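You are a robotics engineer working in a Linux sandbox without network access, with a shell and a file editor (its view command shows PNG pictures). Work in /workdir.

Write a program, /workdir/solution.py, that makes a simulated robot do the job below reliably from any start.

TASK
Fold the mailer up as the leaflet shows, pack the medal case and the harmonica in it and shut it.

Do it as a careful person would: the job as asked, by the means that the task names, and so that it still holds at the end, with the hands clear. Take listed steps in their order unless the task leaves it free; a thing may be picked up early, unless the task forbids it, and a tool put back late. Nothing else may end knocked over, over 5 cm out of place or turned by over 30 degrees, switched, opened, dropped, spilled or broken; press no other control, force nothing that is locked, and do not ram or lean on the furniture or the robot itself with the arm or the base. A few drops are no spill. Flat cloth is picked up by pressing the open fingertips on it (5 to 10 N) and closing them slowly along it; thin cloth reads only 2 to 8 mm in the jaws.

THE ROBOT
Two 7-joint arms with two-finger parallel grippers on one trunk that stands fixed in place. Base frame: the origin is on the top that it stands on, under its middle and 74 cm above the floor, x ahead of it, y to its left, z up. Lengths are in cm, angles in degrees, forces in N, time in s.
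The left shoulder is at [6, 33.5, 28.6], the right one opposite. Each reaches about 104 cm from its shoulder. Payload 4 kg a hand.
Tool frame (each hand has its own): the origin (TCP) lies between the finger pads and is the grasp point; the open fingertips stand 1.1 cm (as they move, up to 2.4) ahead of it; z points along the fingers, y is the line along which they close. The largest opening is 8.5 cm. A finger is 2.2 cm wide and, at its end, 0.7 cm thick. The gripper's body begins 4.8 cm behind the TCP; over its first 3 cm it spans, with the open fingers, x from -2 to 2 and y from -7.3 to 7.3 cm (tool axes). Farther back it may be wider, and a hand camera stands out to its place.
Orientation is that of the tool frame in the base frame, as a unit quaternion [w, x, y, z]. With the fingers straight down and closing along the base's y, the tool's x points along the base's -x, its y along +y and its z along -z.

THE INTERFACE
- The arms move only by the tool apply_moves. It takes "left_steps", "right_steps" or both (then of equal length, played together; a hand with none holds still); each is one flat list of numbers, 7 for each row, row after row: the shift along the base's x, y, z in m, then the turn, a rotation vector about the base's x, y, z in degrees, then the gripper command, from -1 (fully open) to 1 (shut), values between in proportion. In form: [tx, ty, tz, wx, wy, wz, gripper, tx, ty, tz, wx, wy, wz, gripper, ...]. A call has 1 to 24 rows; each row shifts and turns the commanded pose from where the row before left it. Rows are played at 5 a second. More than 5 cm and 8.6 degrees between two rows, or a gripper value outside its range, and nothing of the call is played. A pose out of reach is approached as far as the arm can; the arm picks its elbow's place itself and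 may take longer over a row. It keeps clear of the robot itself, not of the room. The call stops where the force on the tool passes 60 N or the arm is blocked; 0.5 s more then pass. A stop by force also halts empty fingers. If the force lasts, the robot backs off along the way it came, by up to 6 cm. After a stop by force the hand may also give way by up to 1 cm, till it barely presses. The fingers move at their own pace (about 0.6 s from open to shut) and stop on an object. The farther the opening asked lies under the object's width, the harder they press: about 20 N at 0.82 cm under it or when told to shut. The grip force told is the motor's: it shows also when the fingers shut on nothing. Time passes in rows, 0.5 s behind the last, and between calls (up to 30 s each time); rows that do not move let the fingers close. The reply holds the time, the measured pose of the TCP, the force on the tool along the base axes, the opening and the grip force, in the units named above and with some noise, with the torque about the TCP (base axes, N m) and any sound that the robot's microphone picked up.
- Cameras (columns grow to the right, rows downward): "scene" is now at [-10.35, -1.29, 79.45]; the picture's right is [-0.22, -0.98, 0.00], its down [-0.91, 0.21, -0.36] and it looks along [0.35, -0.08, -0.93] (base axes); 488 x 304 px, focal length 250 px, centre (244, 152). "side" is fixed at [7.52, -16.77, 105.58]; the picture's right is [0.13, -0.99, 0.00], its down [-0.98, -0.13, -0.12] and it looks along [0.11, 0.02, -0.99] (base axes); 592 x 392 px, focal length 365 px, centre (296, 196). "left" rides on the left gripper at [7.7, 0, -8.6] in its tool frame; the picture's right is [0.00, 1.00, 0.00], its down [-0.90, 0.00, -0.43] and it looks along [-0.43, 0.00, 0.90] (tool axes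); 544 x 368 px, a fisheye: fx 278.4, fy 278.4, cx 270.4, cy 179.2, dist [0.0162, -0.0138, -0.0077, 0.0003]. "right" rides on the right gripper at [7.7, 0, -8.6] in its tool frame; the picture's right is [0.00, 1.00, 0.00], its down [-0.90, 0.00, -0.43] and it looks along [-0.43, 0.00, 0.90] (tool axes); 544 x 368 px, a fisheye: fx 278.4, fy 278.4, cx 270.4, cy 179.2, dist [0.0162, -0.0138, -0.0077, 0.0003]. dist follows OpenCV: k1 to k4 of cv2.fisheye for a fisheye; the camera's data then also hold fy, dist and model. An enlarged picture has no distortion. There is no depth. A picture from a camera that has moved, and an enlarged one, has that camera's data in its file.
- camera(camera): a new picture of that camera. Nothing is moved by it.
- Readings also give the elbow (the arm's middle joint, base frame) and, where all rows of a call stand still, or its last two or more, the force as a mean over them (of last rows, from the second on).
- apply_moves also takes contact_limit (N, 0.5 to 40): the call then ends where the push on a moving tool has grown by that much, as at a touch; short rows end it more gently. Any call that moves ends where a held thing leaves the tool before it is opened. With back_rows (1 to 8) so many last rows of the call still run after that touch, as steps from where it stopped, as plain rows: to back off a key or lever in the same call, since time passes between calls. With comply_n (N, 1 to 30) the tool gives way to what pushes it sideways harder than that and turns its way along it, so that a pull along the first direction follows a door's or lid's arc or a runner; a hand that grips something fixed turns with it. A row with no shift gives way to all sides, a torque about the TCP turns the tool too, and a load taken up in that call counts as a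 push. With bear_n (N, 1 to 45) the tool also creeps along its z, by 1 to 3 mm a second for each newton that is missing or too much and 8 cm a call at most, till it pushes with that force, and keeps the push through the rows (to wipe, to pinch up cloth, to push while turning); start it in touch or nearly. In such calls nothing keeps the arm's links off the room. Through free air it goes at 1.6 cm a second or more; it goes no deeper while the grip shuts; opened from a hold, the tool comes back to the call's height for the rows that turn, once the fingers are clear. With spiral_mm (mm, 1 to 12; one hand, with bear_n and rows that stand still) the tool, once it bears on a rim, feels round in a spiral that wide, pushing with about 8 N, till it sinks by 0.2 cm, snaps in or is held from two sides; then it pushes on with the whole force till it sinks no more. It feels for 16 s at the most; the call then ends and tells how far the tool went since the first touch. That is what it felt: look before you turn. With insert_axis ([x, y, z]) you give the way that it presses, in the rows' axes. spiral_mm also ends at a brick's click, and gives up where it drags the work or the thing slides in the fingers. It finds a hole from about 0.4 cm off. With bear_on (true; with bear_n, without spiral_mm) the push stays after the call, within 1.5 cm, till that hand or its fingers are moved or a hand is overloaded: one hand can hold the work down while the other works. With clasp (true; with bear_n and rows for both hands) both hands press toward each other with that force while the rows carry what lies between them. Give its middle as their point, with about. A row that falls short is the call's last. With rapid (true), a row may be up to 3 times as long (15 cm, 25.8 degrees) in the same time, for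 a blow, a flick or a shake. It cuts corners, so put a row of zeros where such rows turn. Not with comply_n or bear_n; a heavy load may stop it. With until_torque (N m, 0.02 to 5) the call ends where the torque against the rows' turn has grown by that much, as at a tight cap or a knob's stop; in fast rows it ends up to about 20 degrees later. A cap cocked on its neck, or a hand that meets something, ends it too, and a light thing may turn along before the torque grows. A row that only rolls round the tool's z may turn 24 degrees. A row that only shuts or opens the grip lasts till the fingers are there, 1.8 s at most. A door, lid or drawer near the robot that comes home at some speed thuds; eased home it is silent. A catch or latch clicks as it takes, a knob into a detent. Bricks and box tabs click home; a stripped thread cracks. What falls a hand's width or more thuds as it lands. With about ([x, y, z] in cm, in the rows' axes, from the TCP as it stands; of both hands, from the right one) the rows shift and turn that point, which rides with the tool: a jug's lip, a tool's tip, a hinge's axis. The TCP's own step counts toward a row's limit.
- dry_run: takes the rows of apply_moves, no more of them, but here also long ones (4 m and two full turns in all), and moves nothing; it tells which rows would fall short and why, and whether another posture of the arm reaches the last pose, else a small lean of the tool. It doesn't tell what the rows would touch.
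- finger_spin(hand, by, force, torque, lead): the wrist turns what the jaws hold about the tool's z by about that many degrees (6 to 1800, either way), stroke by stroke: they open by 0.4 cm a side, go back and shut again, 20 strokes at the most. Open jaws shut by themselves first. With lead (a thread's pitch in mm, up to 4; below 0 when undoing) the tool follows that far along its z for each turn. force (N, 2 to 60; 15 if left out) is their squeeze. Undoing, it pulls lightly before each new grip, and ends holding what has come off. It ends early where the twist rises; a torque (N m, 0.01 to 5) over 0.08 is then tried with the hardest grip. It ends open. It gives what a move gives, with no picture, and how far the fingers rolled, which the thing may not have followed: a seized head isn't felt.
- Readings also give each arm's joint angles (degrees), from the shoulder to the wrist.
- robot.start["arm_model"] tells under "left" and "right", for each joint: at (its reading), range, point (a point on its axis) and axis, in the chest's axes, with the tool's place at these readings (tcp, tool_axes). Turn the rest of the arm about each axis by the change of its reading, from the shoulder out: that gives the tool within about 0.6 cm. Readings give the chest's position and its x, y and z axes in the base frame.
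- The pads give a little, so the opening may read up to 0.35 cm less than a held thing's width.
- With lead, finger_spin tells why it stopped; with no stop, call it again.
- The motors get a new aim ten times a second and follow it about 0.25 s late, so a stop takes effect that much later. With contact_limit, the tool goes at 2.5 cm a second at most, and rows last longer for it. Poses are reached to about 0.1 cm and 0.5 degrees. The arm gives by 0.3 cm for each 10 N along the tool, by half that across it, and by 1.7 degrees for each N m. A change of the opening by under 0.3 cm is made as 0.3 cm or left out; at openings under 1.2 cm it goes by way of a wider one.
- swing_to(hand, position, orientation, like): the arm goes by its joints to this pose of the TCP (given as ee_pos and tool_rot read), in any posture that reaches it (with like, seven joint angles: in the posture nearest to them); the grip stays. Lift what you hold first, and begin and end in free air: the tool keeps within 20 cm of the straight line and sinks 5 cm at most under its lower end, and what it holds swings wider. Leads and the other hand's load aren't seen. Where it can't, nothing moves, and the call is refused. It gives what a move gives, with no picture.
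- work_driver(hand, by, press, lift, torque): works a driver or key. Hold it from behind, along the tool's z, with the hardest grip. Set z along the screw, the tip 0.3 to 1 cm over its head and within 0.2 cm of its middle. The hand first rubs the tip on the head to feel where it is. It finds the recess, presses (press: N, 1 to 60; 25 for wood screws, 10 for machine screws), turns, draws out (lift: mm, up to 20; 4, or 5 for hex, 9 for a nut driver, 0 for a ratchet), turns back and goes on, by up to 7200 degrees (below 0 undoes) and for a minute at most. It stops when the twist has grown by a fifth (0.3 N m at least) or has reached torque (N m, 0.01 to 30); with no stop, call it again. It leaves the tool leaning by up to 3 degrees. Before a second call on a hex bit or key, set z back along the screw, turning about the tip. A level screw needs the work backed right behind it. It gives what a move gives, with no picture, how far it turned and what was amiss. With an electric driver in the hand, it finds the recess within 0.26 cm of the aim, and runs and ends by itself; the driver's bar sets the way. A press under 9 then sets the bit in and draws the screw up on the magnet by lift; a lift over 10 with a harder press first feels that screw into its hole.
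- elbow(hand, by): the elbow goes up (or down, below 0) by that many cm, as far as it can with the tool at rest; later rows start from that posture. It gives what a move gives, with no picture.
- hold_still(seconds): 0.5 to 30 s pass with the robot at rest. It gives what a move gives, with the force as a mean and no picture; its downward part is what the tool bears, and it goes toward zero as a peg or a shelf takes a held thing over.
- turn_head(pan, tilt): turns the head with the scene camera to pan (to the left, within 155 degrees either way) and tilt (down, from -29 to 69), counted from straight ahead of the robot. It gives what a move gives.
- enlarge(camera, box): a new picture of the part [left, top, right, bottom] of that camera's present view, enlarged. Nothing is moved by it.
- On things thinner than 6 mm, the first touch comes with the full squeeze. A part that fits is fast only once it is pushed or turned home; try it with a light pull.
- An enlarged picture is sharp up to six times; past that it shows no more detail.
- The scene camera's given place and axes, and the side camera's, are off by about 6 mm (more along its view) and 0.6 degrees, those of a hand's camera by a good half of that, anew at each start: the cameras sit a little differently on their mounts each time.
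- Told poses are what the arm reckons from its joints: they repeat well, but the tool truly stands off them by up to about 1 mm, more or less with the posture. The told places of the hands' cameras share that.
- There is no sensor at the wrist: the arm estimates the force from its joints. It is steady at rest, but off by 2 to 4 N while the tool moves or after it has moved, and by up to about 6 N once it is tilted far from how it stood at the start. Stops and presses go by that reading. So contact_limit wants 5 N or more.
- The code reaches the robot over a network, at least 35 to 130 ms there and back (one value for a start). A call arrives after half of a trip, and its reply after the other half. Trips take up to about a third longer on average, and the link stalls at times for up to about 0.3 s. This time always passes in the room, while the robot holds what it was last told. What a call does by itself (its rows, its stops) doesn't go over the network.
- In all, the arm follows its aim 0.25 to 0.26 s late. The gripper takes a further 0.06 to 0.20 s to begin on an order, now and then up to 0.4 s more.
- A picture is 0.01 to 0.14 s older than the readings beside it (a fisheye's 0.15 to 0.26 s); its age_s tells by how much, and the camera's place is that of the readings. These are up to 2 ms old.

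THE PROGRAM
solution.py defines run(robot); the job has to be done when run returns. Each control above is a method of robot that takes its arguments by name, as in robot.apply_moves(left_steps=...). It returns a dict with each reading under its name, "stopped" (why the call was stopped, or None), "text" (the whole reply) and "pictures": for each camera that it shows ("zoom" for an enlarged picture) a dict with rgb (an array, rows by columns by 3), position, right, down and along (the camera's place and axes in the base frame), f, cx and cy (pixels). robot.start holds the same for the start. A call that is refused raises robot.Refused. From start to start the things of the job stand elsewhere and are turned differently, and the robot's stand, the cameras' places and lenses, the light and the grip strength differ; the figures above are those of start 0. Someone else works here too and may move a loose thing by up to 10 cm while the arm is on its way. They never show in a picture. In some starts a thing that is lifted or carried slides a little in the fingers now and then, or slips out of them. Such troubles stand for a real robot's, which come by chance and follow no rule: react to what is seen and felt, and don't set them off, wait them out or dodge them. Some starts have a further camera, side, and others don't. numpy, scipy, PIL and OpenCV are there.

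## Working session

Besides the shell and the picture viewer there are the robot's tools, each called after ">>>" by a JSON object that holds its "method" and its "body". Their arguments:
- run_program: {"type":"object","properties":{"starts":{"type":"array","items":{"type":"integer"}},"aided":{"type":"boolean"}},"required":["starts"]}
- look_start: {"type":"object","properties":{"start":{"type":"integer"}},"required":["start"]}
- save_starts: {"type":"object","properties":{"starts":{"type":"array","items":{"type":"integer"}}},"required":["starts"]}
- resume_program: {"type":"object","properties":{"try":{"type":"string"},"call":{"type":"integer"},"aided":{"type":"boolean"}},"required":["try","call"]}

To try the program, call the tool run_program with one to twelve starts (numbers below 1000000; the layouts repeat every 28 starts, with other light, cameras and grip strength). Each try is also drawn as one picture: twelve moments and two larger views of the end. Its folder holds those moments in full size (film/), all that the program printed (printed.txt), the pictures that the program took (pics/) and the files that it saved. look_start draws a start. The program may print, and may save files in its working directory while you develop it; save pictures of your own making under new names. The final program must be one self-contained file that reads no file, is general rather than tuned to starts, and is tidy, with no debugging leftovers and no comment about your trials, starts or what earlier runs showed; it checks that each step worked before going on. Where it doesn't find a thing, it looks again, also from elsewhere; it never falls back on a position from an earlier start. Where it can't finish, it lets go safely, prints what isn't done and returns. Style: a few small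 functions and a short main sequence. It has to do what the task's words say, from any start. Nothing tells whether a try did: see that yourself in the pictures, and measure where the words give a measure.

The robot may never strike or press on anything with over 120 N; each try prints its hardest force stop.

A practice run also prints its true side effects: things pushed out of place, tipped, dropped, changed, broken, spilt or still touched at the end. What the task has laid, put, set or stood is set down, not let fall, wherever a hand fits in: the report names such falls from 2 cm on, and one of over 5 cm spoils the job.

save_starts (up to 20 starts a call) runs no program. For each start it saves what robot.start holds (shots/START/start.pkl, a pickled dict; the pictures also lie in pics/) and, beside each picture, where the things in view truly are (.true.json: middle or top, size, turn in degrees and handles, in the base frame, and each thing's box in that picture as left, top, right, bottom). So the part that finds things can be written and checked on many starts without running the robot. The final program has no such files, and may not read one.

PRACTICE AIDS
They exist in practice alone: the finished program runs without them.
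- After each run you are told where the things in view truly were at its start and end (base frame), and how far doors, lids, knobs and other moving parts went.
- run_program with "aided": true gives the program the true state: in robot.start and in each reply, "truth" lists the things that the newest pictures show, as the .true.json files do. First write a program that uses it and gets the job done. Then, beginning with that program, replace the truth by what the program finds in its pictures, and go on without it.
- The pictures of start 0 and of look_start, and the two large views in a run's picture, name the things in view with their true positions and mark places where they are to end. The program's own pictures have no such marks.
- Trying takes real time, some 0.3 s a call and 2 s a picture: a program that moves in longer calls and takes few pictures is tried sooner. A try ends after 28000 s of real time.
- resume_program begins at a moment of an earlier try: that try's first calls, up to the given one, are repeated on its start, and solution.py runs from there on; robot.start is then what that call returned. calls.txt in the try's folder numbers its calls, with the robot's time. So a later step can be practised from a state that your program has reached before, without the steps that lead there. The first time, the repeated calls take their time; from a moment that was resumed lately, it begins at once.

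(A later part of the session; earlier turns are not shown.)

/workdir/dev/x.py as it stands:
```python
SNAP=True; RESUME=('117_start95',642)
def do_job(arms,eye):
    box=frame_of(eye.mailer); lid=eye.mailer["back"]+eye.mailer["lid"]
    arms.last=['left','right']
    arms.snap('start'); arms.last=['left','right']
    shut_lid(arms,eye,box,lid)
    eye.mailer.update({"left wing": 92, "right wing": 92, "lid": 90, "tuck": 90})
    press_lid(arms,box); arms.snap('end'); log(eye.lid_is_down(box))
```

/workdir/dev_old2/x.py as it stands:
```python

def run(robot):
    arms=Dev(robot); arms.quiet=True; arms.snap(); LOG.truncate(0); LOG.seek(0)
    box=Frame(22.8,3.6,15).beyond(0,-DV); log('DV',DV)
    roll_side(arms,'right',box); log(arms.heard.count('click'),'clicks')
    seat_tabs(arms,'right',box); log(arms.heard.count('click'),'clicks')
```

```bash
cd /workdir; dev/lg | cut -c1-260
```

```text
#643 t1550 start BW=90 FW=90 LBE=90 LFE=90 LIW=98 LDW=172 LOW=90 LWT=81 RBE=90 RFE=90 RIW=96 RDW=103 ROW=90 RWT=84 TF=17 box=(21.9,-0.1,2.0,0) meda=(22.1,0.1,1.3,-178.0,0) harm=(20.2,-0.5,3.2,-88.0,0) lF[-4,3,0]g0.5
#645 t1554 145 BW=91 D=54 RDW=102 box=(22.0,0.0,1.0,0) meda=(22.3,0.2,1.3,-178.0,0) harm=(20.4,-0.4,3.2,-88.0,0) lF[-5,1,5]g0.5
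#650 t1565 tuck D=55 TF=108 box=(22.4,0.1,2.0,0) meda=(22.7,0.2,1.3,-178.0,0) harm=(20.8,-0.4,3.2,-87.0,0) rF[-5,1,-1]g0.0
#652 t1567 steer D=66 TF=105 box=(22.2,0.1,3.0,0) meda=(22.3,0.3,1.3,-177.0,0) harm=(20.4,-0.3,3.2,-88.0,0) lF[-1,2,2]g0.5
#654 t1570 on top FW=89 box=(22.1,0.1,2.0,0) meda=(22.2,0.3,1.3,-177.0,0) harm=(20.3,-0.3,3.2,-88.0,0)
#656 t1571 opened LDW=143 D=65 TF=104 box=(22.2,0.0,2.0,0) meda=(22.3,0.2,1.3,-178.0,0) harm=(20.5,-0.4,3.2,-89.0,0) lF[-3,2,3]g3.2
#660 t1584 wing done LDW=103
#660 t1584 shut_lid 
#667 t1604 end D=92 TF=88
True
DONE 1621.3 cpu 4.0
```

```bash
cd /workdir; ls shots/22/pics; python - <<'E'
import cv2,glob,numpy as np,json
fs=sorted(glob.glob('/workdir/shots/22/pics/*.png'))
ims=[cv2.imread(f) for f in fs if 'scene' in f or 'side' in f]
ims=[cv2.resize(i,(900,int(900*i.shape[0]/i.shape[1]))) for i in ims]
cv2.imwrite('/workdir/v/a.png',np.vstack(ims))
t=json.load(open(sorted(glob.glob('/workdir/shots/22/pics/*scene*.true.json'))[0]))
for x in t:
    if not x['name'].startswith('mailer ') or 'leaf' in x['name']: print(x['name'],x.get('centre',x.get('top')),x.get('size'),x.get('yaw'))
E
ls runs | grep -E "start(22|50|78|106)$"; grep -h "^room" runs/11[27]*/log.txt | sort | uniq -c
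```

```text
000_left.json
000_left.png
000_left.true.json
000_right.json
000_right.png
000_right.true.json
000_scene.json
000_scene.png
000_scene.true.json
000_side.json
000_side.png
000_side.true.json
086_start22
108_start22
      2 room 30.0 stands 369
      1 room 31.0 stands 369
      2 room 31.5 stands 369
      1 room 34.0 stands 369
      2 room 36.0 stands 369
      4 room 36.5 stands 369
      1 room 36.5 stands 738
      4 room 37.0 stands 369
      2 room 37.5 stands 369
      1 room 37.5 stands 738
      1 room 38.0 stands 369
      1 room 39.0 stands 369
      1 room 42.0 stands 738
      1 room 44.5 stands 738Traceback (most recent call last):
  File "<stdin>", line 8, in <module>
TypeError: string indices must be integers, not 'str'
```

View /workdir/v/a.png

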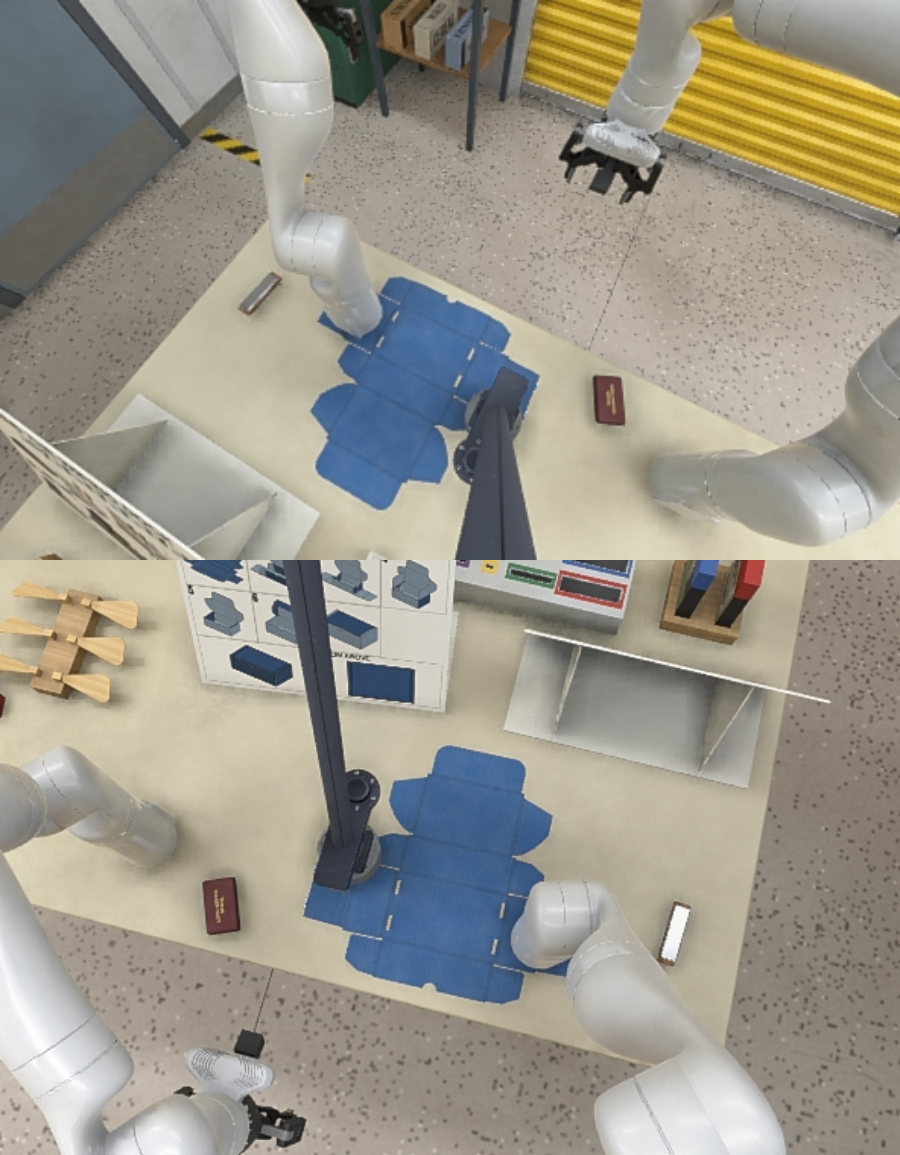

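```bash
cd /workdir; : > dev/x.py; dev/mk model see eye items steps lid main r x; python -c "import ast;ast.parse(open('solution.py').read())"
```

```text
(no output)
```

>>> {"method": "run_program", "body": {"starts": [98,99,100,102,105,107,108,109,110,123,125,115], "aided": true}}

```text
start 98: the program ran to its end; ended at 1276 s after 500 calls; force stops 0; side effects: kb box is still touched; kb box right side is still touched; kb box right inner is still touched; picture: runs/120_start98/film.png
truly, at the start (base frame, cm): mailer middle [2.1, -15.8, 0.2], turned -85.0 degrees; medal case middle [16.5, 14.1, 1.0], turned -167.0 degrees; mailer inside top [2.5, -15.8, 0.3], turned -85.0 degrees; harmonica middle [19.5, -53.4, 1.0], turned 141.0 degrees; mailer leaflet middle [44.0, 6.0, 13.3], turned -82.0 degrees; mailer tuck flap middle [27.7, -13.5, 0.2], turned to -0.0 degrees (shut 90.0, open 0.0); mailer left lid wing middle [18.5, -3.8, 0.2], turned to 0.0 degrees (shut 90.0, open 0.0); mailer lid middle [19.4, -14.3, 0.2], turned to -0.0 degrees (shut 90.0, open 0.0); laptop drive middle [66.0, 6.0, 6.0], turned 0.0 degrees; mailer right lid wing middle [20.4, -24.7, 0.2], turned to 0.0 degrees (shut 90.0, open 0.0); laptop drive middle [66.0, 12.0, 6.0], turned 180.0 degrees; mailer left back ear middle [9.7, -3.6, 0.2], turned to 0.0 degrees (shut 90.0, open 0.0); mailer back wall middle [10.8, -15.0, 0.2], turned to -0.0 degrees (shut 90.0, open 0.0); wiping dock middle [66.0, -18.0, 3.1], turned 90.0 degrees; dock leaflet middle [46.9, -40.0, 13.3], turned 90.0 degrees; stick holder middle [69.0, 11.0, 1.5], turned 90.0 degrees
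truly, at the end (base frame, cm): mailer middle [21.5, -2.8, 0.2], turned -105.0 degrees; medal case middle [4.3, -56.4, 1.0], turned -60.0 degrees; mailer inside top [21.9, -2.9, 0.3], turned -105.0 degrees; mailer right front ear middle [16.2, -10.7, 3.1], turned to 89.5 degrees (shut 90.0, open 0.0); mailer right outer wall middle [19.1, -11.8, 3.3], turned to 89.6 degrees (shut 90.0, open 0.0); mailer right inner wall middle [19.3, -11.2, 3.4], turned to 95.2 degrees (shut 90.0, open 0.0); mailer right wall top middle [19.2, -11.5, 6.5], turned to 85.3 degrees (shut 90.0, open 0.0); mailer right back ear middle [22.2, -12.3, 3.1], turned to 89.5 degrees (shut 90.0, open 0.0); mailer left lid wing middle [29.8, 5.9, 12.0], turned to -6.7 degrees (shut 90.0, open 0.0); mailer left front ear middle [20.8, 6.7, 3.1], turned to 90.2 degrees (shut 90.0, open 0.0); mailer left inner wall middle [25.3, 11.9, 5.0], turned to 65.2 degrees (shut 90.0, open 0.0); mailer left back ear middle [26.8, 5.1, 3.1], turned to 90.1 degrees (shut 90.0, open 0.0); mailer front wall middle [16.1, -1.3, 3.3], turned to 91.2 degrees (shut 90.0, open 0.0); mailer left outer wall middle [24.6, 9.2, 0.9], turned to 13.1 degrees (shut 90.0, open 0.0); mailer lid middle [26.9, -4.2, 12.0], turned to -1.2 degrees (shut 90.0, open 0.0); mailer left wall top middle [25.5, 12.5, 1.8], turned to 26.4 degrees (shut 90.0, open 0.0)
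truly, parts that move: mailer tuck flap turns from 90 (shut) to 0 (open) degrees: -0 at the start, -0 to 42.2 on the way, 17.1 at the end; mailer left lid wing turns from 90 (shut) to 0 (open) degrees: 0 at the start, -18.3 to 0.9 on the way, -6.7 at the end; mailer lid turns from 90 (shut) to 0 (open) degrees: -0 at the start, -1.4 to 12.7 on the way, -1.2 at the end; mailer right lid wing turns from 90 (shut) to 0 (open) degrees: 0 at the start, 0 to 1.4 on the way, 0.9 at the end; mailer left back ear turns from 90 (shut) to 0 (open) degrees: 0 at the start, -25 to 170.5 on the way, 90.1 at the end; mailer back wall turns from 90 (shut) to 0 (open) degrees: -0 at the start, -0.1 to 146.8 on the way, 90.9 at the end; mailer right inner wall turns from 90 (shut) to 0 (open) degrees: 0 at the start, 0 to 108.9 on the way, 95.2 at the end; mailer right wall top turns from 90 (shut) to 0 (open) degrees: 0 at the start, -2.2 to 87.2 on the way, 85.3 at the end

start 99: the program ran to its end; ended at 1171 s after 496 calls; force stops 0; side effects: none; picture: runs/120_start99/film.png
truly, at the start (base frame, cm): mailer middle [15.7, -3.5, 0.2], turned 103.0 degrees; medal case middle [23.2, -35.7, 1.0], turned -132.0 degrees; mailer inside top [15.3, -3.6, 0.3], turned 103.0 degrees; harmonica middle [17.1, 21.4, 1.0], turned 11.0 degrees; mailer left inner wall middle [20.1, -22.5, 0.2], turned to 0.0 degrees (shut 90.0, open 0.0); mailer left front ear middle [26.8, -12.8, 0.2], turned to -0.0 degrees (shut 90.0, open 0.0); mailer left wall top middle [19.3, -19.1, 0.2], turned to 0.0 degrees (shut 90.0, open 0.0); mailer left outer wall middle [18.6, -15.7, 0.2], turned to -0.0 degrees (shut 90.0, open 0.0); mailer front wall middle [24.3, -1.6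, 0.2], turned to 0.0 degrees (shut 90.0, open 0.0); mailer right front ear middle [21.6, 9.6, 0.2], turned to -0.0 degrees (shut 90.0, open 0.0); mailer left back ear middle [9.9, -16.7, 0.2], turned to 0.0 degrees (shut 90.0, open 0.0)
truly, at the end (base frame, cm): mailer middle [21.5, -0.1, 0.2], turned -91.0 degrees; medal case middle [21.6, 0.4, 1.3], turned -1.0 degrees; mailer inside top [21.9, -0.1, 0.3], turned -91.0 degrees; harmonica middle [19.2, -0.2, 3.2], turned 91.0 degrees; fan vane middle [-6.5, -76.3, 3.0], turned 90.0 degrees; fan vane middle [-13.5, -76.3, 3.0], turned 90.0 degrees; vane holder middle [-13.5, -82.5, 1.3], turned 90.0 degrees; fan vane middle [-20.5, -76.3, 3.0], turned 90.0 degrees
truly, parts that move: mailer left inner wall turns from 90 (shut) to 0 (open) degrees: 0 at the start, 0 to 106.3 on the way, 96.7 at the end; mailer left front ear turns from 90 (shut) to 0 (open) degrees: -0 at the start, -17.6 to 163.6 on the way, 89.5 at the end; mailer left wall top turns from 90 (shut) to 0 (open) degrees: 0 at the start, -2.1 to 97.9 on the way, 82.6 at the end; mailer left outer wall turns from 90 (shut) to 0 (open) degrees: -0 at the start, -0.1 to 90.5 on the way, 89.6 at the end; mailer front wall turns from 90 (shut) to 0 (open) degrees: 0 at the start, 0 to 144.3 on the way, 89.4 at the end; mailer right front ear turns from 90 (shut) to 0 (open) degrees: -0 at the start, -17.6 to 157.2 on the way, 89.5 at the end; mailer left back ear turns from 90 (shut) to 0 (open) degrees: 0 at the start, -23.8 to 164.3 on the way, 89.5 at the end; mailer left lid wing turns from 90 (shut) to 0 (open) degrees: 0 at the start, -3.5 to 172 on the way, 103.3 at the end

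start 100: the program ran to its end; ended at 1148 s after 484 calls; force stops 0; side effects: none; picture: runs/120_start100/film.png
truly, at the start (base frame, cm): mailer middle [21.9, 20.8, 0.2], turned 65.0 degrees; medal case middle [10.3, -7.2, 1.0], turned 75.0 degrees; mailer inside top [21.5, 21.0, 0.3], turned 65.0 degrees; harmonica middle [18.3, 50.1, 1.0], turned -7.0 degrees; mailer left front ear middle [24.8, 6.7, 0.2], turned to -0.0 degrees (shut 90.0, open 0.0); mailer front wall middle [29.8, 17.1, 0.2], turned to 0.0 degrees (shut 90.0, open 0.0); mailer left outer wall middle [16.5, 9.5, 0.2], turned to -0.0 degrees (shut 90.0, open 0.0); mailer left wall top middle [15.0, 6.4, 0.2], turned to 0.0 degrees (shut 90.0, open 0.0); mailer left inner wall middle [13.6, 3.3, 0.2], turned to 0.0 degrees (shut 90.0, open 0.0); mailer right front ear middle [34.6, 27.5, 0.2], turned to -0.0 degrees (shut 90.0, open 0.0)
truly, at the end (base frame, cm): mailer middle [21.8, 0.0, 0.2], turned -90.0 degrees; medal case middle [21.7, -0.1, 1.3], turned 0.0 degrees; mailer inside top [22.2, 0.0, 0.3], turned -90.0 degrees; harmonica middle [19.8, 0.2, 3.2], turned -90.0 degrees; fan vane middle [-1.5, -58.7, 3.0], turned -90.0 degrees; fan vane middle [-8.5, -58.7, 3.0], turned -90.0 degrees; pyramid base middle [-6.0, -80.0, 1.1], turned 90.0 degrees; fan vane middle [-1.5, -46.3, 3.0], turned 90.0 degrees; vane holder middle [-8.5, -52.5, 1.3], turned 90.0 degrees; fan vane middle [-15.5, -58.7, 3.0], turned -90.0 degrees; fan vane middle [-8.5, -46.3, 3.0], turned 90.0 degrees; fan vane middle [-15.5, -46.3, 3.0], turned 90.0 degrees
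truly, parts that move: mailer left front ear turns from 90 (shut) to 0 (open) degrees: -0 at the start, -18.7 to 169.3 on the way, 89.6 at the end; mailer front wall turns from 90 (shut) to 0 (open) degrees: 0 at the start, 0 to 144.8 on the way, 89.4 at the end; mailer left outer wall turns from 90 (shut) to 0 (open) degrees: -0 at the start, -0.1 to 90.6 on the way, 89.6 at the end; mailer left wall top turns from 90 (shut) to 0 (open) degrees: 0 at the start, -2 to 97.7 on the way, 86.6 at the end; mailer left inner wall turns from 90 (shut) to 0 (open) degrees: 0 at the start, -0.1 to 109.4 on the way, 92.8 at the end; mailer right front ear turns from 90 (shut) to 0 (open) degrees: -0 at the start, -18.7 to 155.3 on the way, 89.5 at the end; mailer right lid wing turns from 90 (shut) to 0 (open) degrees: 0 at the start, -0.2 to 172 on the way, 102.3 at the end; mailer right back ear turns from 90 (shut) to 0 (open) degrees: 0 at the start, -23 to 159.1 on the way, 89.5 at the end

start 102: the program ran to its end; ended at 1123 s after 496 calls; force stops 0; side effects: none; picture: runs/120_start102/film.png
truly, at the start (base frame, cm): mailer middle [22.6, 25.7, 0.2], turned 109.0 degrees; medal case middle [16.4, -7.2, 1.0], turned 168.0 degrees; mailer inside top [22.2, 25.6, 0.3], turned 109.0 degrees; harmonica middle [15.6, 59.1, 1.0], turned 149.0 degrees; mailer left inner wall middle [29.0, 7.4, 0.2], turned to 0.0 degrees (shut 90.0, open 0.0); mailer left wall top middle [27.8, 10.6, 0.2], turned to 0.0 degrees (shut 90.0, open 0.0); mailer left front ear middle [34.6, 17.7, 0.2], turned to -0.0 degrees (shut 90.0, open 0.0); mailer left outer wall middle [26.7, 13.9, 0.2], turned to -0.0 degrees (shut 90.0, open 0.0); mailer left back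 ear middle [18.2, 12.0, 0.2], turned to 0.0 degrees (shut 90.0, open 0.0); mailer front wall middle [30.9, 28.6, 0.2], turned to 0.0 degrees (shut 90.0, open 0.0); mailer left lid wing middle [9.5, 10.0, 0.2], turned to 0.0 degrees (shut 90.0, open 0.0); mailer back wall middle [14.3, 22.8, 0.2], turned to -0.0 degrees (shut 90.0, open 0.0); mailer lid middle [6.1, 20.0, 0.2], turned to -0.0 degrees (shut 90.0, open 0.0); mailer right front ear middle [27.0, 39.4, 0.2], turned to -0.0 degrees (shut 90.0, open 0.0)
truly, at the end (base frame, cm): mailer middle [21.9, 0.0, 0.2], turned -90.0 degrees; medal case middle [28.4, -48.1, 1.0], turned -1.0 degrees; mailer inside top [22.3, 0.0, 0.3], turned -90.0 degrees; harmonica middle [15.6, 59.1, 1.0], turned 149.0 degrees; fan vane middle [-1.5, -58.7, 3.0], turned -90.0 degrees; fan vane middle [-8.5, -58.7, 3.0], turned -90.0 degrees; pyramid base middle [-6.0, -80.0, 1.1], turned 90.0 degrees; fan vane middle [-1.5, -46.3, 3.0], turned 90.0 degrees; vane holder middle [-8.5, -52.5, 1.3], turned 90.0 degrees; fan vane middle [-15.5, -58.7, 3.0], turned -90.0 degrees; fan vane middle [-8.5, -46.3, 3.0], turned 90.0 degrees; fan vane middle [-15.5, -46.3, 3.0], turned 90.0 degrees
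truly, parts that move: mailer left inner wall turns from 90 (shut) to 0 (open) degrees: 0 at the start, -0.1 to 105.4 on the way, 96.4 at the end; mailer left wall top turns from 90 (shut) to 0 (open) degrees: 0 at the start, -2.6 to 97.6 on the way, 82.9 at the end; mailer left front ear turns from 90 (shut) to 0 (open) degrees: -0 at the start, -17 to 164 on the way, 90 at the end; mailer left outer wall turns from 90 (shut) to 0 (open) degrees: -0 at the start, -0.1 to 90.5 on the way, 89.6 at the end; mailer left back ear turns from 90 (shut) to 0 (open) degrees: 0 at the start, -24 to 164.7 on the way, 90 at the end; mailer front wall turns from 90 (shut) to 0 (open) degrees: 0 at the start, 0 to 144.1 on the way, 90.7 at the end; mailer left lid wing turns from 90 (shut) to 0 (open) degrees: 0 at the start, -4.7 to 0.7 on the way, -1.3 at the end; mailer back wall turns from 90 (shut) to 0 (open) degrees: -0 at the start, -0 to 146.4 on the way, 89.4 at the end

start 105: the program ran to its end; ended at 1237 s after 543 calls; force stops 1, the hardest at 60 N; side effects: none; picture: runs/120_start105/film.png
truly, at the start (base frame, cm): mailer middle [18.4, 16.4, 0.2], turned 114.0 degrees; medal case middle [10.8, -14.5, 1.0], turned 7.0 degrees; mailer inside top [18.0, 16.2, 0.3], turned 114.0 degrees; harmonica middle [18.1, 51.4, 1.0], turned -85.0 degrees; mailer left front ear middle [31.0, 9.5, 0.2], turned to -0.0 degrees (shut 90.0, open 0.0); mailer left inner wall middle [26.4, -1.3, 0.2], turned to 0.0 degrees (shut 90.0, open 0.0); mailer left wall top middle [25.0, 1.8, 0.2], turned to 0.0 degrees (shut 90.0, open 0.0); mailer left outer wall middle [23.6, 5.0, 0.2], turned to -0.0 degrees (shut 90.0, open 0.0); mailer front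 wall middle [26.4, 20.0, 0.2], turned to 0.0 degrees (shut 90.0, open 0.0); mailer left back ear middle [15.2, 2.4, 0.2], turned to 0.0 degrees (shut 90.0, open 0.0); mailer back wall middle [10.4, 12.8, 0.2], turned to -0.0 degrees (shut 90.0, open 0.0); mailer left lid wing middle [6.8, -0.4, 0.2], turned to 0.0 degrees (shut 90.0, open 0.0); mailer right front ear middle [21.6, 30.5, 0.2], turned to -0.0 degrees (shut 90.0, open 0.0); mailer right outer wall middle [13.3, 27.8, 0.2], turned to -0.0 degrees (shut 90.0, open 0.0); mailer lid middle [2.5, 9.2, 0.2], turned to -0.0 degrees (shut 90.0, open 0.0)
truly, at the end (base frame, cm): mailer middle [21.7, 0.0, 0.2], turned -91.0 degrees; medal case middle [22.1, 0.0, 1.3], turned -180.0 degrees; mailer inside top [22.1, 0.0, 0.3], turned -91.0 degrees; harmonica middle [19.8, -0.1, 3.2], turned 90.0 degrees; fan vane middle [-1.5, -68.7, 3.0], turned -90.0 degrees; fan vane middle [-1.5, -56.3, 3.0], turned 90.0 degrees; fan vane middle [-8.5, -68.7, 3.0], turned -90.0 degrees; vane holder middle [-8.5, -62.5, 1.3], turned 90.0 degrees; fan vane middle [-8.5, -56.3, 3.0], turned 90.0 degrees; fan vane middle [-15.5, -68.7, 3.0], turned -90.0 degrees; pyramid base middle [-6.0, -90.0, 1.1], turned 90.0 degrees; fan vane middle [-15.5, -56.3, 3.0], turned 90.0 degrees
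truly, parts that move: mailer left front ear turns from 90 (shut) to 0 (open) degrees: -0 at the start, -18.7 to 164.3 on the way, 89.5 at the end; mailer left inner wall turns from 90 (shut) to 0 (open) degrees: 0 at the start, -0.1 to 110.3 on the way, 95.7 at the end; mailer left wall top turns from 90 (shut) to 0 (open) degrees: 0 at the start, -2.2 to 98.7 on the way, 83.6 at the end; mailer left outer wall turns from 90 (shut) to 0 (open) degrees: -0 at the start, -0.1 to 90.5 on the way, 89.6 at the end; mailer front wall turns from 90 (shut) to 0 (open) degrees: 0 at the start, 0 to 144.7 on the way, 89.4 at the end; mailer left back ear turns from 90 (shut) to 0 (open) degrees: 0 at the start, -24.6 to 164.7 on the way, 89.5 at the end; mailer back wall turns from 90 (shut) to 0 (open) degrees: -0 at the start, -0 to 146.6 on the way, 90.9 at the end; mailer left lid wing turns from 90 (shut) to 0 (open) degrees: 0 at the start, -3.5 to 172 on the way, 103.3 at the end

start 107: the program ran to its end; ended at 1388 s after 622 calls; force stops 0; side effects: none; picture: runs/120_start107/film.png
truly, at the start (base frame, cm): mailer middle [17.3, 16.9, 0.2], turned 68.0 degrees; medal case middle [25.4, -13.8, 1.0], turned -23.0 degrees; mailer inside top [17.0, 17.0, 0.3], turned 68.0 degrees; harmonica middle [16.0, 61.2, 1.0], turned 127.0 degrees; mailer left front ear middle [21.2, 3.0, 0.2], turned to -0.0 degrees (shut 90.0, open 0.0); mailer front wall middle [25.5, 13.7, 0.2], turned to 0.0 degrees (shut 90.0, open 0.0); mailer right front ear middle [29.6, 24.4, 0.2], turned to -0.0 degrees (shut 90.0, open 0.0); mailer left outer wall middle [12.7, 5.3, 0.2], turned to -0.0 degrees (shut 90.0, open 0.0); mailer left wall top middle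 [11.5, 2.0, 0.2], turned to 0.0 degrees (shut 90.0, open 0.0); mailer left inner wall middle [10.2, -1.2, 0.2], turned to 0.0 degrees (shut 90.0, open 0.0); mailer right outer wall middle [21.9, 28.5, 0.2], turned to -0.0 degrees (shut 90.0, open 0.0); mailer left back ear middle [5.1, 9.4, 0.2], turned to 0.0 degrees (shut 90.0, open 0.0); mailer right wall top middle [23.2, 31.7, 0.2], turned to 0.0 degrees (shut 90.0, open 0.0); mailer back wall middle [9.1, 20.1, 0.2], turned to -0.0 degrees (shut 90.0, open 0.0); dock leaflet middle [-21.9, 45.0, 13.3], turned -90.0 degrees; mailer right inner wall middle [24.5, 34.9, 0.2], turned to 0.0 degrees (shut 90.0, open 0.0)
truly, at the end (base frame, cm): mailer middle [22.0, -0.2, 0.2], turned -91.0 degrees; medal case middle [22.6, -0.5, 1.3], turned 0.0 degrees; mailer inside top [22.4, -0.2, 0.3], turned -91.0 degrees; harmonica middle [19.9, 0.1, 3.2], turned -91.0 degrees; fan vane middle [-1.5, -58.7, 3.0], turned -90.0 degrees; fan vane middle [-8.5, -58.7, 3.0], turned -90.0 degrees; pyramid base middle [-6.0, -80.0, 1.1], turned 90.0 degrees; fan vane middle [-1.5, -46.3, 3.0], turned 90.0 degrees; vane holder middle [-8.5, -52.5, 1.3], turned 90.0 degrees; fan vane middle [-15.5, -58.7, 3.0], turned -90.0 degrees; fan vane middle [-8.5, -46.3, 3.0], turned 90.0 degrees; fan vane middle [-15.5, -46.3, 3.0], turned 90.0 degrees
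truly, parts that move: mailer left front ear turns from 90 (shut) to 0 (open) degrees: -0 at the start, -18.3 to 163.9 on the way, 89.5 at the end; mailer front wall turns from 90 (shut) to 0 (open) degrees: 0 at the start, 0 to 144.6 on the way, 89.4 at the end; mailer right front ear turns from 90 (shut) to 0 (open) degrees: -0 at the start, -18.3 to 155 on the way, 89.5 at the end; mailer left outer wall turns from 90 (shut) to 0 (open) degrees: -0 at the start, -0.1 to 90.5 on the way, 89.6 at the end; mailer left wall top turns from 90 (shut) to 0 (open) degrees: 0 at the start, -2.5 to 97.7 on the way, 84.8 at the end; mailer left inner wall turns from 90 (shut) to 0 (open) degrees: 0 at the start, -0.1 to 106.1 on the way, 94.5 at the end; mailer right outer wall turns from 90 (shut) to 0 (open) degrees: -0 at the start, -0.1 to 90.5 on the way, 89.6 at the end; mailer left back ear turns from 90 (shut) to 0 (open) degrees: 0 at the start, -25.2 to 167 on the way, 89.5 at the end

start 108: the program ran to its end; ended at 1231 s after 512 calls; force stops 0; side effects: none; picture: runs/120_start108/film.png
truly, at the start (base frame, cm): mailer middle [20.0, 18.9, 0.2], turned 67.0 degrees; medal case middle [28.9, -12.0, 1.0], turned -60.0 degrees; mailer inside top [19.6, 19.0, 0.3], turned 67.0 degrees; harmonica middle [15.6, 59.2, 1.0], turned -40.0 degrees; mailer left front ear middle [23.6, 4.9, 0.2], turned to -0.0 degrees (shut 90.0, open 0.0); mailer front wall middle [28.1, 15.5, 0.2], turned to 0.0 degrees (shut 90.0, open 0.0); mailer left outer wall middle [15.2, 7.3, 0.2], turned to -0.0 degrees (shut 90.0, open 0.0); mailer left wall top middle [13.8, 4.1, 0.2], turned to 0.0 degrees (shut 90.0, open 0.0); mailer left inner wall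 middle [12.5, 1.0, 0.2], turned to 0.0 degrees (shut 90.0, open 0.0); mailer right front ear middle [32.4, 26.2, 0.2], turned to -0.0 degrees (shut 90.0, open 0.0); mailer left back ear middle [7.6, 11.6, 0.2], turned to 0.0 degrees (shut 90.0, open 0.0); mailer right outer wall middle [24.8, 30.4, 0.2], turned to -0.0 degrees (shut 90.0, open 0.0); mailer back wall middle [11.8, 22.3, 0.2], turned to -0.0 degrees (shut 90.0, open 0.0); mailer right wall top middle [26.1, 33.7, 0.2], turned to 0.0 degrees (shut 90.0, open 0.0); dock leaflet middle [-21.9, 45.0, 13.3], turned -90.0 degrees; mailer right inner wall middle [27.4, 36.8, 0.2], turned to 0.0 degrees (shut 90.0, open 0.0)
truly, at the end (base frame, cm): mailer middle [21.5, -0.1, 0.2], turned -90.0 degrees; medal case middle [21.7, -0.1, 1.3], turned -179.0 degrees; mailer inside top [21.9, -0.1, 0.3], turned -90.0 degrees; harmonica middle [19.8, 0.0, 3.2], turned 92.0 degrees; fan vane middle [-1.5, -58.7, 3.0], turned -90.0 degrees; fan vane middle [-8.5, -58.7, 3.0], turned -90.0 degrees; pyramid base middle [-6.0, -80.0, 1.1], turned 90.0 degrees; fan vane middle [-1.5, -46.3, 3.0], turned 90.0 degrees; vane holder middle [-8.5, -52.5, 1.3], turned 90.0 degrees; fan vane middle [-15.5, -58.7, 3.0], turned -90.0 degrees; fan vane middle [-8.5, -46.3, 3.0], turned 90.0 degrees; fan vane middle [-15.5, -46.3, 3.0], turned 90.0 degrees
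truly, parts that move: mailer left front ear turns from 90 (shut) to 0 (open) degrees: -0 at the start, -17.5 to 163.1 on the way, 89.5 at the end; mailer front wall turns from 90 (shut) to 0 (open) degrees: 0 at the start, 0 to 144.3 on the way, 89.4 at the end; mailer left outer wall turns from 90 (shut) to 0 (open) degrees: -0 at the start, -0.1 to 90.4 on the way, 89.6 at the end; mailer left wall top turns from 90 (shut) to 0 (open) degrees: 0 at the start, -2.5 to 97.6 on the way, 84 at the end; mailer left inner wall turns from 90 (shut) to 0 (open) degrees: 0 at the start, -0.1 to 109.6 on the way, 95.3 at the end; mailer right front ear turns from 90 (shut) to 0 (open) degrees: -0 at the start, -17.5 to 154.9 on the way, 89.5 at the end; mailer left back ear turns from 90 (shut) to 0 (open) degrees: 0 at the start, -23.4 to 166.2 on the way, 89.5 at the end; mailer right outer wall turns from 90 (shut) to 0 (open) degrees: -0 at the start, -0.5 to 90.5 on the way, 89.6 at the end

start 109: the program ran to its end; ended at 1612 s after 726 calls; force stops 0; side effects: none; picture: runs/120_start109/film.png
truly, at the start (base frame, cm): mailer middle [15.8, 3.4, 0.2], turned 110.0 degrees; medal case middle [23.8, -27.5, 1.0], turned -83.0 degrees; mailer inside top [15.4, 3.2, 0.3], turned 110.0 degrees; harmonica middle [14.6, 33.5, 1.0], turned -76.0 degrees; mailer left front ear middle [27.9, -4.4, 0.2], turned to -0.0 degrees (shut 90.0, open 0.0); mailer left inner wall middle [22.5, -14.8, 0.2], turned to 0.0 degrees (shut 90.0, open 0.0); mailer left wall top middle [21.3, -11.6, 0.2], turned to 0.0 degrees (shut 90.0, open 0.0); mailer left outer wall middle [20.1, -8.4, 0.2], turned to -0.0 degrees (shut 90.0, open 0.0); mailer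 front wall middle [24.0, 6.4, 0.2], turned to 0.0 degrees (shut 90.0, open 0.0); mailer right front ear middle [19.9, 17.2, 0.2], turned to -0.0 degrees (shut 90.0, open 0.0); mailer left back ear middle [11.6, -10.4, 0.2], turned to 0.0 degrees (shut 90.0, open 0.0)
truly, at the end (base frame, cm): mailer middle [21.7, -0.2, 0.2], turned -91.0 degrees; medal case middle [22.1, -0.3, 1.3], turned 0.0 degrees; mailer inside top [22.1, -0.2, 0.3], turned -91.0 degrees; harmonica middle [19.5, -0.9, 3.2], turned -87.0 degrees; fan vane middle [-6.5, -71.3, 3.0], turned 90.0 degrees; fan vane middle [-13.5, -71.3, 3.0], turned 90.0 degrees; vane holder middle [-13.5, -77.5, 1.3], turned 90.0 degrees; fan vane middle [-20.5, -71.3, 3.0], turned 90.0 degrees; fan vane middle [-20.5, -83.7, 3.0], turned -90.0 degrees
truly, parts that move: mailer left front ear turns from 90 (shut) to 0 (open) degrees: -0 at the start, -19.6 to 164.7 on the way, 89.5 at the end; mailer left inner wall turns from 90 (shut) to 0 (open) degrees: 0 at the start, 0 to 107.3 on the way, 90.2 at the end; mailer left wall top turns from 90 (shut) to 0 (open) degrees: 0 at the start, -2.2 to 98.9 on the way, 89.1 at the end; mailer left outer wall turns from 90 (shut) to 0 (open) degrees: -0 at the start, -0.1 to 90.5 on the way, 89.6 at the end; mailer front wall turns from 90 (shut) to 0 (open) degrees: 0 at the start, 0 to 145.1 on the way, 89.3 at the end; mailer right front ear turns from 90 (shut) to 0 (open) degrees: -0 at the start, -19.6 to 158.7 on the way, 89.5 at the end; mailer left back ear turns from 90 (shut) to 0 (open) degrees: 0 at the start, -21.5 to 166.5 on the way, 89.5 at the end; mailer left lid wing turns from 90 (shut) to 0 (open) degrees: 0 at the start, -3.6 to 172 on the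 way, 103.3 at the end

start 110: the program ran to its end; ended at 1191 s after 517 calls; force stops 0; side effects: none; picture: runs/120_start110/film.png
truly, at the start (base frame, cm): mailer middle [16.8, -6.1, 0.2], turned 63.0 degrees; medal case middle [19.4, -50.4, 1.0], turned 2.0 degrees; mailer inside top [16.5, -5.9, 0.3], turned 63.0 degrees; harmonica middle [16.6, 26.9, 1.0], turned 38.0 degrees; fan vane middle [-1.5, -76.3, 3.0], turned 90.0 degrees; fan vane middle [-8.5, -76.3, 3.0], turned 90.0 degrees; fan vane middle [-1.5, -88.7, 3.0], turned -90.0 degrees; vane holder middle [-8.5, -82.5, 1.3], turned 90.0 degrees; fan vane middle [-15.5, -76.3, 3.0], turned 90.0 degrees; fan vane middle [-8.5, -88.7, 3.0], turned -90.0 degrees; mailer right front ear middle [29.8, 0.2, 0.2], turned to -0.0 degrees (shut 90.0, open 0.0); fan vane middle [-15.5, -88.7, 3.0], turned -90.0 degrees; mailer front wall middle [24.6, -10.1, 0.2], turned to 0.0 degrees (shut 90.0, open 0.0); mailer right inner wall middle [25.6, 11.2, 0.2], turned to 0.0 degrees (shut 90.0, open 0.0); mailer right wall top middle [24.1, 8.2, 0.2], turned to 0.0 degrees (shut 90.0, open 0.0)
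truly, at the end (base frame, cm): mailer middle [21.3, -0.2, 0.2], turned -90.0 degrees; medal case middle [21.7, -0.3, 1.3], turned -179.0 degrees; mailer inside top [21.7, -0.2, 0.3], turned -90.0 degrees; harmonica middle [19.6, -0.4, 3.2], turned 92.0 degrees; fan vane middle [-1.5, -76.3, 3.0], turned 90.0 degrees; fan vane middle [-8.5, -76.3, 3.0], turned 90.0 degrees; fan vane middle [-1.5, -88.7, 3.0], turned -90.0 degrees; vane holder middle [-8.5, -82.5, 1.3], turned 90.0 degrees; fan vane middle [-8.5, -88.7, 3.0], turned -90.0 degrees; fan vane middle [-15.5, -76.3, 3.0], turned 90.0 degrees
truly, parts that move: mailer right front ear turns from 90 (shut) to 0 (open) degrees: -0 at the start, -16.7 to 157.8 on the way, 89.5 at the end; mailer front wall turns from 90 (shut) to 0 (open) degrees: 0 at the start, 0 to 143.9 on the way, 89.4 at the end; mailer right inner wall turns from 90 (shut) to 0 (open) degrees: 0 at the start, 0 to 105.3 on the way, 90 at the end; mailer right wall top turns from 90 (shut) to 0 (open) degrees: 0 at the start, -2.2 to 97.9 on the way, 89.3 at the end; mailer left front ear turns from 90 (shut) to 0 (open) degrees: -0 at the start, -16.7 to 165.8 on the way, 89.5 at the end; mailer left inner wall turns from 90 (shut) to 0 (open) degrees: 0 at the start, -0.1 to 106.4 on the way, 96 at the end; mailer left wall top turns from 90 (shut) to 0 (open) degrees: 0 at the start, -1.9 to 98.6 on the way, 83.3 at the end; mailer left outer wall turns from 90 (shut) to 0 (open) degrees: -0 at the start, -0.1 to 90.5 on the way, 89.6 at the end

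start 123: the program ran to its end; ended at 1258 s after 506 calls; force stops 0; side effects: kb box is still touched; kb box right side is still touched; kb box right inner is still touched; picture: runs/120_start123/film.png
truly, at the start (base frame, cm): mailer middle [13.1, -11.4, 0.2], turned -83.0 degrees; medal case middle [10.9, 16.7, 1.0], turned -35.0 degrees; mailer inside top [13.5, -11.4, 0.3], turned -83.0 degrees; harmonica middle [4.9, -48.4, 1.0], turned 44.0 degrees; mailer tuck flap middle [38.6, -8.2, 0.2], turned to -0.0 degrees (shut 90.0, open 0.0); mailer lid middle [30.4, -9.2, 0.2], turned to -0.0 degrees (shut 90.0, open 0.0); mailer left lid wing middle [29.1, 1.2, 0.2], turned to 0.0 degrees (shut 90.0, open 0.0); mailer leaflet middle [47.2, 14.8, 13.3], turned -75.0 degrees; mailer right lid wing middle [31.7, -19.7, 0.2], turned to 0.0 degrees (shut 90.0, open 0.0); mailer back wall middle [21.8, -10.3, 0.2], turned to -0.0 degrees (shut 90.0, open 0.0); mailer left back ear middle [20.2, 1.1, 0.2], turned to 0.0 degrees (shut 90.0, open 0.0); mailer right back ear middle [23.1, -21.7, 0.2], turned to 0.0 degrees (shut 90.0, open 0.0); mailer left outer wall middle [11.5, 1.0, 0.2], turned to -0.0 degrees (shut 90.0, open 0.0); mailer left wall top middle [11.1, 4.4, 0.2], turned to 0.0 degrees (shut 90.0, open 0.0); dock leaflet middle [51.9, -35.0, 13.3], turned 90.0 degrees; mailer left inner wall middle [10.6, 7.8, 0.2], turned to 0.0 degrees (shut 90.0, open 0.0)
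truly, at the end (base frame, cm): mailer middle [21.5, -2.8, 0.2], turned -105.0 degrees; medal case middle [28.1, -44.1, 1.0], turned -60.0 degrees; mailer inside top [21.9, -2.9, 0.3], turned -105.0 degrees; harmonica middle [4.9, -48.4, 1.0], turned 44.0 degrees; mailer right front ear middle [16.2, -10.7, 3.1], turned to 89.5 degrees (shut 90.0, open 0.0); mailer right outer wall middle [19.0, -11.8, 3.3], turned to 89.6 degrees (shut 90.0, open 0.0); mailer right inner wall middle [19.2, -11.2, 3.4], turned to 92.9 degrees (shut 90.0, open 0.0); mailer right wall top middle [19.1, -11.5, 6.5], turned to 87.6 degrees (shut 90.0, open 0.0); mailer right back ear middle [22.1, -12.3, 3.1], turned to 89.5 degrees (shut 90.0, open 0.0); mailer left lid wing middle [29.9, 5.8, 12.0], turned to -7.1 degrees (shut 90.0, open 0.0); mailer left front ear middle [20.8, 6.6, 3.1], turned to 92.8 degrees (shut 90.0, open 0.0); mailer left back ear middle [26.8, 5.0, 3.1], turned to 92.8 degrees (shut 90.0, open 0.0); mailer left inner wall middle [25.4, 11.8, 5.0], turned to 64.6 degrees (shut 90.0, open 0.0); mailer front wall middle [16.1, -1.3, 3.3], turned to 91.2 degrees (shut 90.0, open 0.0); mailer lid middle [26.9, -4.2, 11.9], turned to -1.2 degrees (shut 90.0, open 0.0); mailer left outer wall middle [24.7, 9.2, 0.9], turned to 13.0 degrees (shut 90.0, open 0.0)
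truly, parts that move: mailer tuck flap turns from 90 (shut) to 0 (open) degrees: -0 at the start, -0 to 42 on the way, 16.7 at the end; mailer lid turns from 90 (shut) to 0 (open) degrees: -0 at the start, -1.5 to 12.8 on the way, -1.2 at the end; mailer left lid wing turns from 90 (shut) to 0 (open) degrees: 0 at the start, -19 to 0.8 on the way, -7.1 at the end; mailer right lid wing turns from 90 (shut) to 0 (open) degrees: 0 at the start, 0 to 1.1 on the way, 0.6 at the end; mailer back wall turns from 90 (shut) to 0 (open) degrees: -0 at the start, -0.1 to 146.3 on the way, 91 at the end; mailer left back ear turns from 90 (shut) to 0 (open) degrees: 0 at the start, -23.6 to 168.9 on the way, 92.8 at the end; mailer right back ear turns from 90 (shut) to 0 (open) degrees: 0 at the start, -23.6 to 157.4 on the way, 89.5 at the end; mailer left outer wall turns from 90 (shut) to 0 (open) degrees: -0 at the start, -0.4 to 90.5 on the way, 13 at the end

start 125: the program ran to its end; ended at 1607 s after 664 calls; force stops 0; side effects: kb box lid is still touched; kb box left dust is still touched; picture: runs/120_start125/film.png
truly, at the start (base frame, cm): mailer middle [3.0, -16.8, 0.2], turned -81.0 degrees; medal case middle [16.2, 8.4, 1.0], turned 24.0 degrees; mailer inside top [3.4, -16.7, 0.3], turned -81.0 degrees; harmonica middle [17.9, -37.8, 1.0], turned -71.0 degrees; laptop drive middle [66.0, 6.0, 6.0], turned 0.0 degrees; dock leaflet middle [46.9, -40.0, 13.3], turned 90.0 degrees; mailer leaflet middle [41.8, 13.1, 13.3], turned -96.0 degrees; laptop drive middle [66.0, 12.0, 6.0], turned 180.0 degrees; wiping dock middle [66.0, -18.0, 3.1], turned 90.0 degrees; memory stick middle [75.0, 4.5, 4.6], turned 180.0 degrees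; desktop drive middle [69.0, -51.0, 8.4], turned 180.0 degrees; memory stick middle [75.0, 9.0, 4.6], turned 0.0 degrees; stick holder middle [69.0, 11.0, 1.5], turned 90.0 degrees; memory stick middle [75.0, 13.5, 4.6], turned 0.0 degrees; desktop drive middle [69.0, -44.0, 8.4], turned 0.0 degrees; memory stick middle [75.0, 18.0, 4.6], turned 180.0 degrees
truly, at the end (base frame, cm): mailer middle [20.5, 0.2, 0.2], turned -97.0 degrees; medal case middle [19.4, 0.1, 1.3], turned -6.0 degrees; mailer inside top [20.9, 0.2, 0.3], turned -97.0 degrees; harmonica middle [17.4, 0.3, 3.2], turned 83.0 degrees; mailer left lid wing middle [26.5, 5.4, 12.0], turned to 172.0 degrees (shut 90.0, open 0.0); mailer left wall top middle [21.7, 9.2, 6.5], turned to 82.1 degrees (shut 90.0, open 0.0); mailer lid middle [26.0, -0.5, 12.0], turned to 0.7 degrees (shut 90.0, open 0.0); mailer left back ear middle [24.8, 8.8, 3.2], turned to 89.5 degrees (shut 90.0, open 0.0); mailer tuck flap middle [25.1, -0.3, 20.1], turned to 16.7 degrees (shut 90.0, open 0.0); mailer left inner wall middle [21.6, 8.8, 3.4], turned to 97.2 degrees (shut 90.0, open 0.0); mailer left outer wall middle [21.7, 9.5, 3.3], turned to 89.6 degrees (shut 90.0, open 0.0); mailer left front ear middle [18.6, 9.6, 3.2], turned to 89.8 degrees (shut 90.0, open 0.0); mailer back wall middle [26.1, -0.5, 3.3], turned to 90.2 degrees (shut 90.0, open 0.0); mailer front wall middle [14.9, 1.0, 3.3], turned to 90.3 degrees (shut 90.0, open 0.0); mailer leaflet middle [44.9, 13.0, 13.3], turned -89.0 degrees; mailer right lid wing middle [24.6, -10.9, 12.0], turned to 1.4 degrees (shut 90.0, open 0.0)
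truly, parts that move: mailer right inner wall turns from 90 (shut) to 0 (open) degrees: 0 at the start, 0 to 108.2 on the way, 91.5 at the end; mailer right wall top turns from 90 (shut) to 0 (open) degrees: 0 at the start, -2.6 to 98.2 on the way, 87.8 at the end; mailer left lid wing turns from 90 (shut) to 0 (open) degrees: 0 at the start, -11 to 172 on the way, 172 at the end; mailer left back ear turns from 90 (shut) to 0 (open) degrees: 0 at the start, -25.2 to 166 on the way, 89.5 at the end; mailer left inner wall turns from 90 (shut) to 0 (open) degrees: 0 at the start, 0 to 109.7 on the way, 97.2 at the end; mailer left outer wall turns from 90 (shut) to 0 (open) degrees: -0 at the start, -0.4 to 90.5 on the way, 89.6 at the end; mailer lid turns from 90 (shut) to 0 (open) degrees: -0 at the start, -6.1 to 12.4 on the way, 0.7 at the end; mailer tuck flap turns from 90 (shut) to 0 (open) degrees: -0 at the start, -0 to 45 on the way, 16.7 at the end

start 115: the program ran to its end; ended at 1634 s after 686 calls; force stops 0; side effects: none; picture: runs/120_start115/film.png
truly, at the start (base frame, cm): mailer middle [11.8, -15.7, 0.2], turned -87.0 degrees; medal case middle [18.3, 22.0, 1.0], turned 78.0 degrees; mailer inside top [12.2, -15.7, 0.3], turned -87.0 degrees; harmonica middle [25.2, -42.7, 1.0], turned -44.0 degrees; dock leaflet middle [51.9, -35.0, 13.3], turned 90.0 degrees; mailer tuck flap middle [37.5, -14.2, 0.2], turned to -0.0 degrees (shut 90.0, open 0.0); mailer leaflet middle [46.0, 18.8, 13.3], turned -94.0 degrees; mailer left lid wing middle [28.6, -4.2, 0.2], turned to 0.0 degrees (shut 90.0, open 0.0); mailer lid middle [29.2, -14.7, 0.2], turned to -0.0 degrees (shut 90.0, open 0.0); wiping dock middle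 [71.0, -13.0, 3.1], turned 90.0 degrees; mailer right lid wing middle [29.9, -25.2, 0.2], turned to 0.0 degrees (shut 90.0, open 0.0); laptop drive middle [71.0, 11.0, 6.0], turned 0.0 degrees; mailer left back ear middle [19.7, -3.8, 0.2], turned to 0.0 degrees (shut 90.0, open 0.0); mailer back wall middle [20.6, -15.2, 0.2], turned to -0.0 degrees (shut 90.0, open 0.0); desktop drive middle [74.0, -46.0, 8.4], turned 180.0 degrees; laptop drive middle [71.0, 17.0, 6.0], turned 180.0 degrees
truly, at the end (base frame, cm): mailer middle [21.9, 0.0, 0.2], turned -91.0 degrees; medal case middle [22.0, -0.3, 1.3], turned 0.0 degrees; mailer inside top [22.3, 0.0, 0.3], turned -91.0 degrees; harmonica middle [21.0, -0.3, 3.2], turned 91.0 degrees; fan vane middle [31.5, 68.7, 3.0], turned 90.0 degrees; fan vane middle [31.5, 56.3, 3.0], turned -90.0 degrees; fan vane middle [38.5, 68.7, 3.0], turned 90.0 degrees; vane holder middle [38.5, 62.5, 1.3], turned -90.0 degrees; fan vane middle [38.5, 56.3, 3.0], turned -90.0 degrees; fan vane middle [45.5, 68.7, 3.0], turned 90.0 degrees; pyramid base middle [36.0, 90.0, 1.1], turned -90.0 degrees; fan vane middle [45.5, 56.3, 3.0], turned -90.0 degrees
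truly, parts that move: mailer tuck flap turns from 90 (shut) to 0 (open) degrees: -0 at the start, -0 to 112.2 on the way, 88.1 at the end; mailer left lid wing turns from 90 (shut) to 0 (open) degrees: 0 at the start, -17.8 to 172 on the way, 103.3 at the end; mailer lid turns from 90 (shut) to 0 (open) degrees: -0 at the start, -6.9 to 91.5 on the way, 91.5 at the end; mailer right lid wing turns from 90 (shut) to 0 (open) degrees: 0 at the start, 0 to 172 on the way, 102.5 at the end; mailer left back ear turns from 90 (shut) to 0 (open) degrees: 0 at the start, -25.6 to 167 on the way, 89.5 at the end; mailer back wall turns from 90 (shut) to 0 (open) degrees: -0 at the start, -0.1 to 147 on the way, 90.9 at the end; mailer right inner wall turns from 90 (shut) to 0 (open) degrees: 0 at the start, 0 to 108.7 on the way, 86.3 at the end; mailer right wall top turns from 90 (shut) to 0 (open) degrees: 0 at the start, -1.9 to 97.7 on the way, 93 at the end
```

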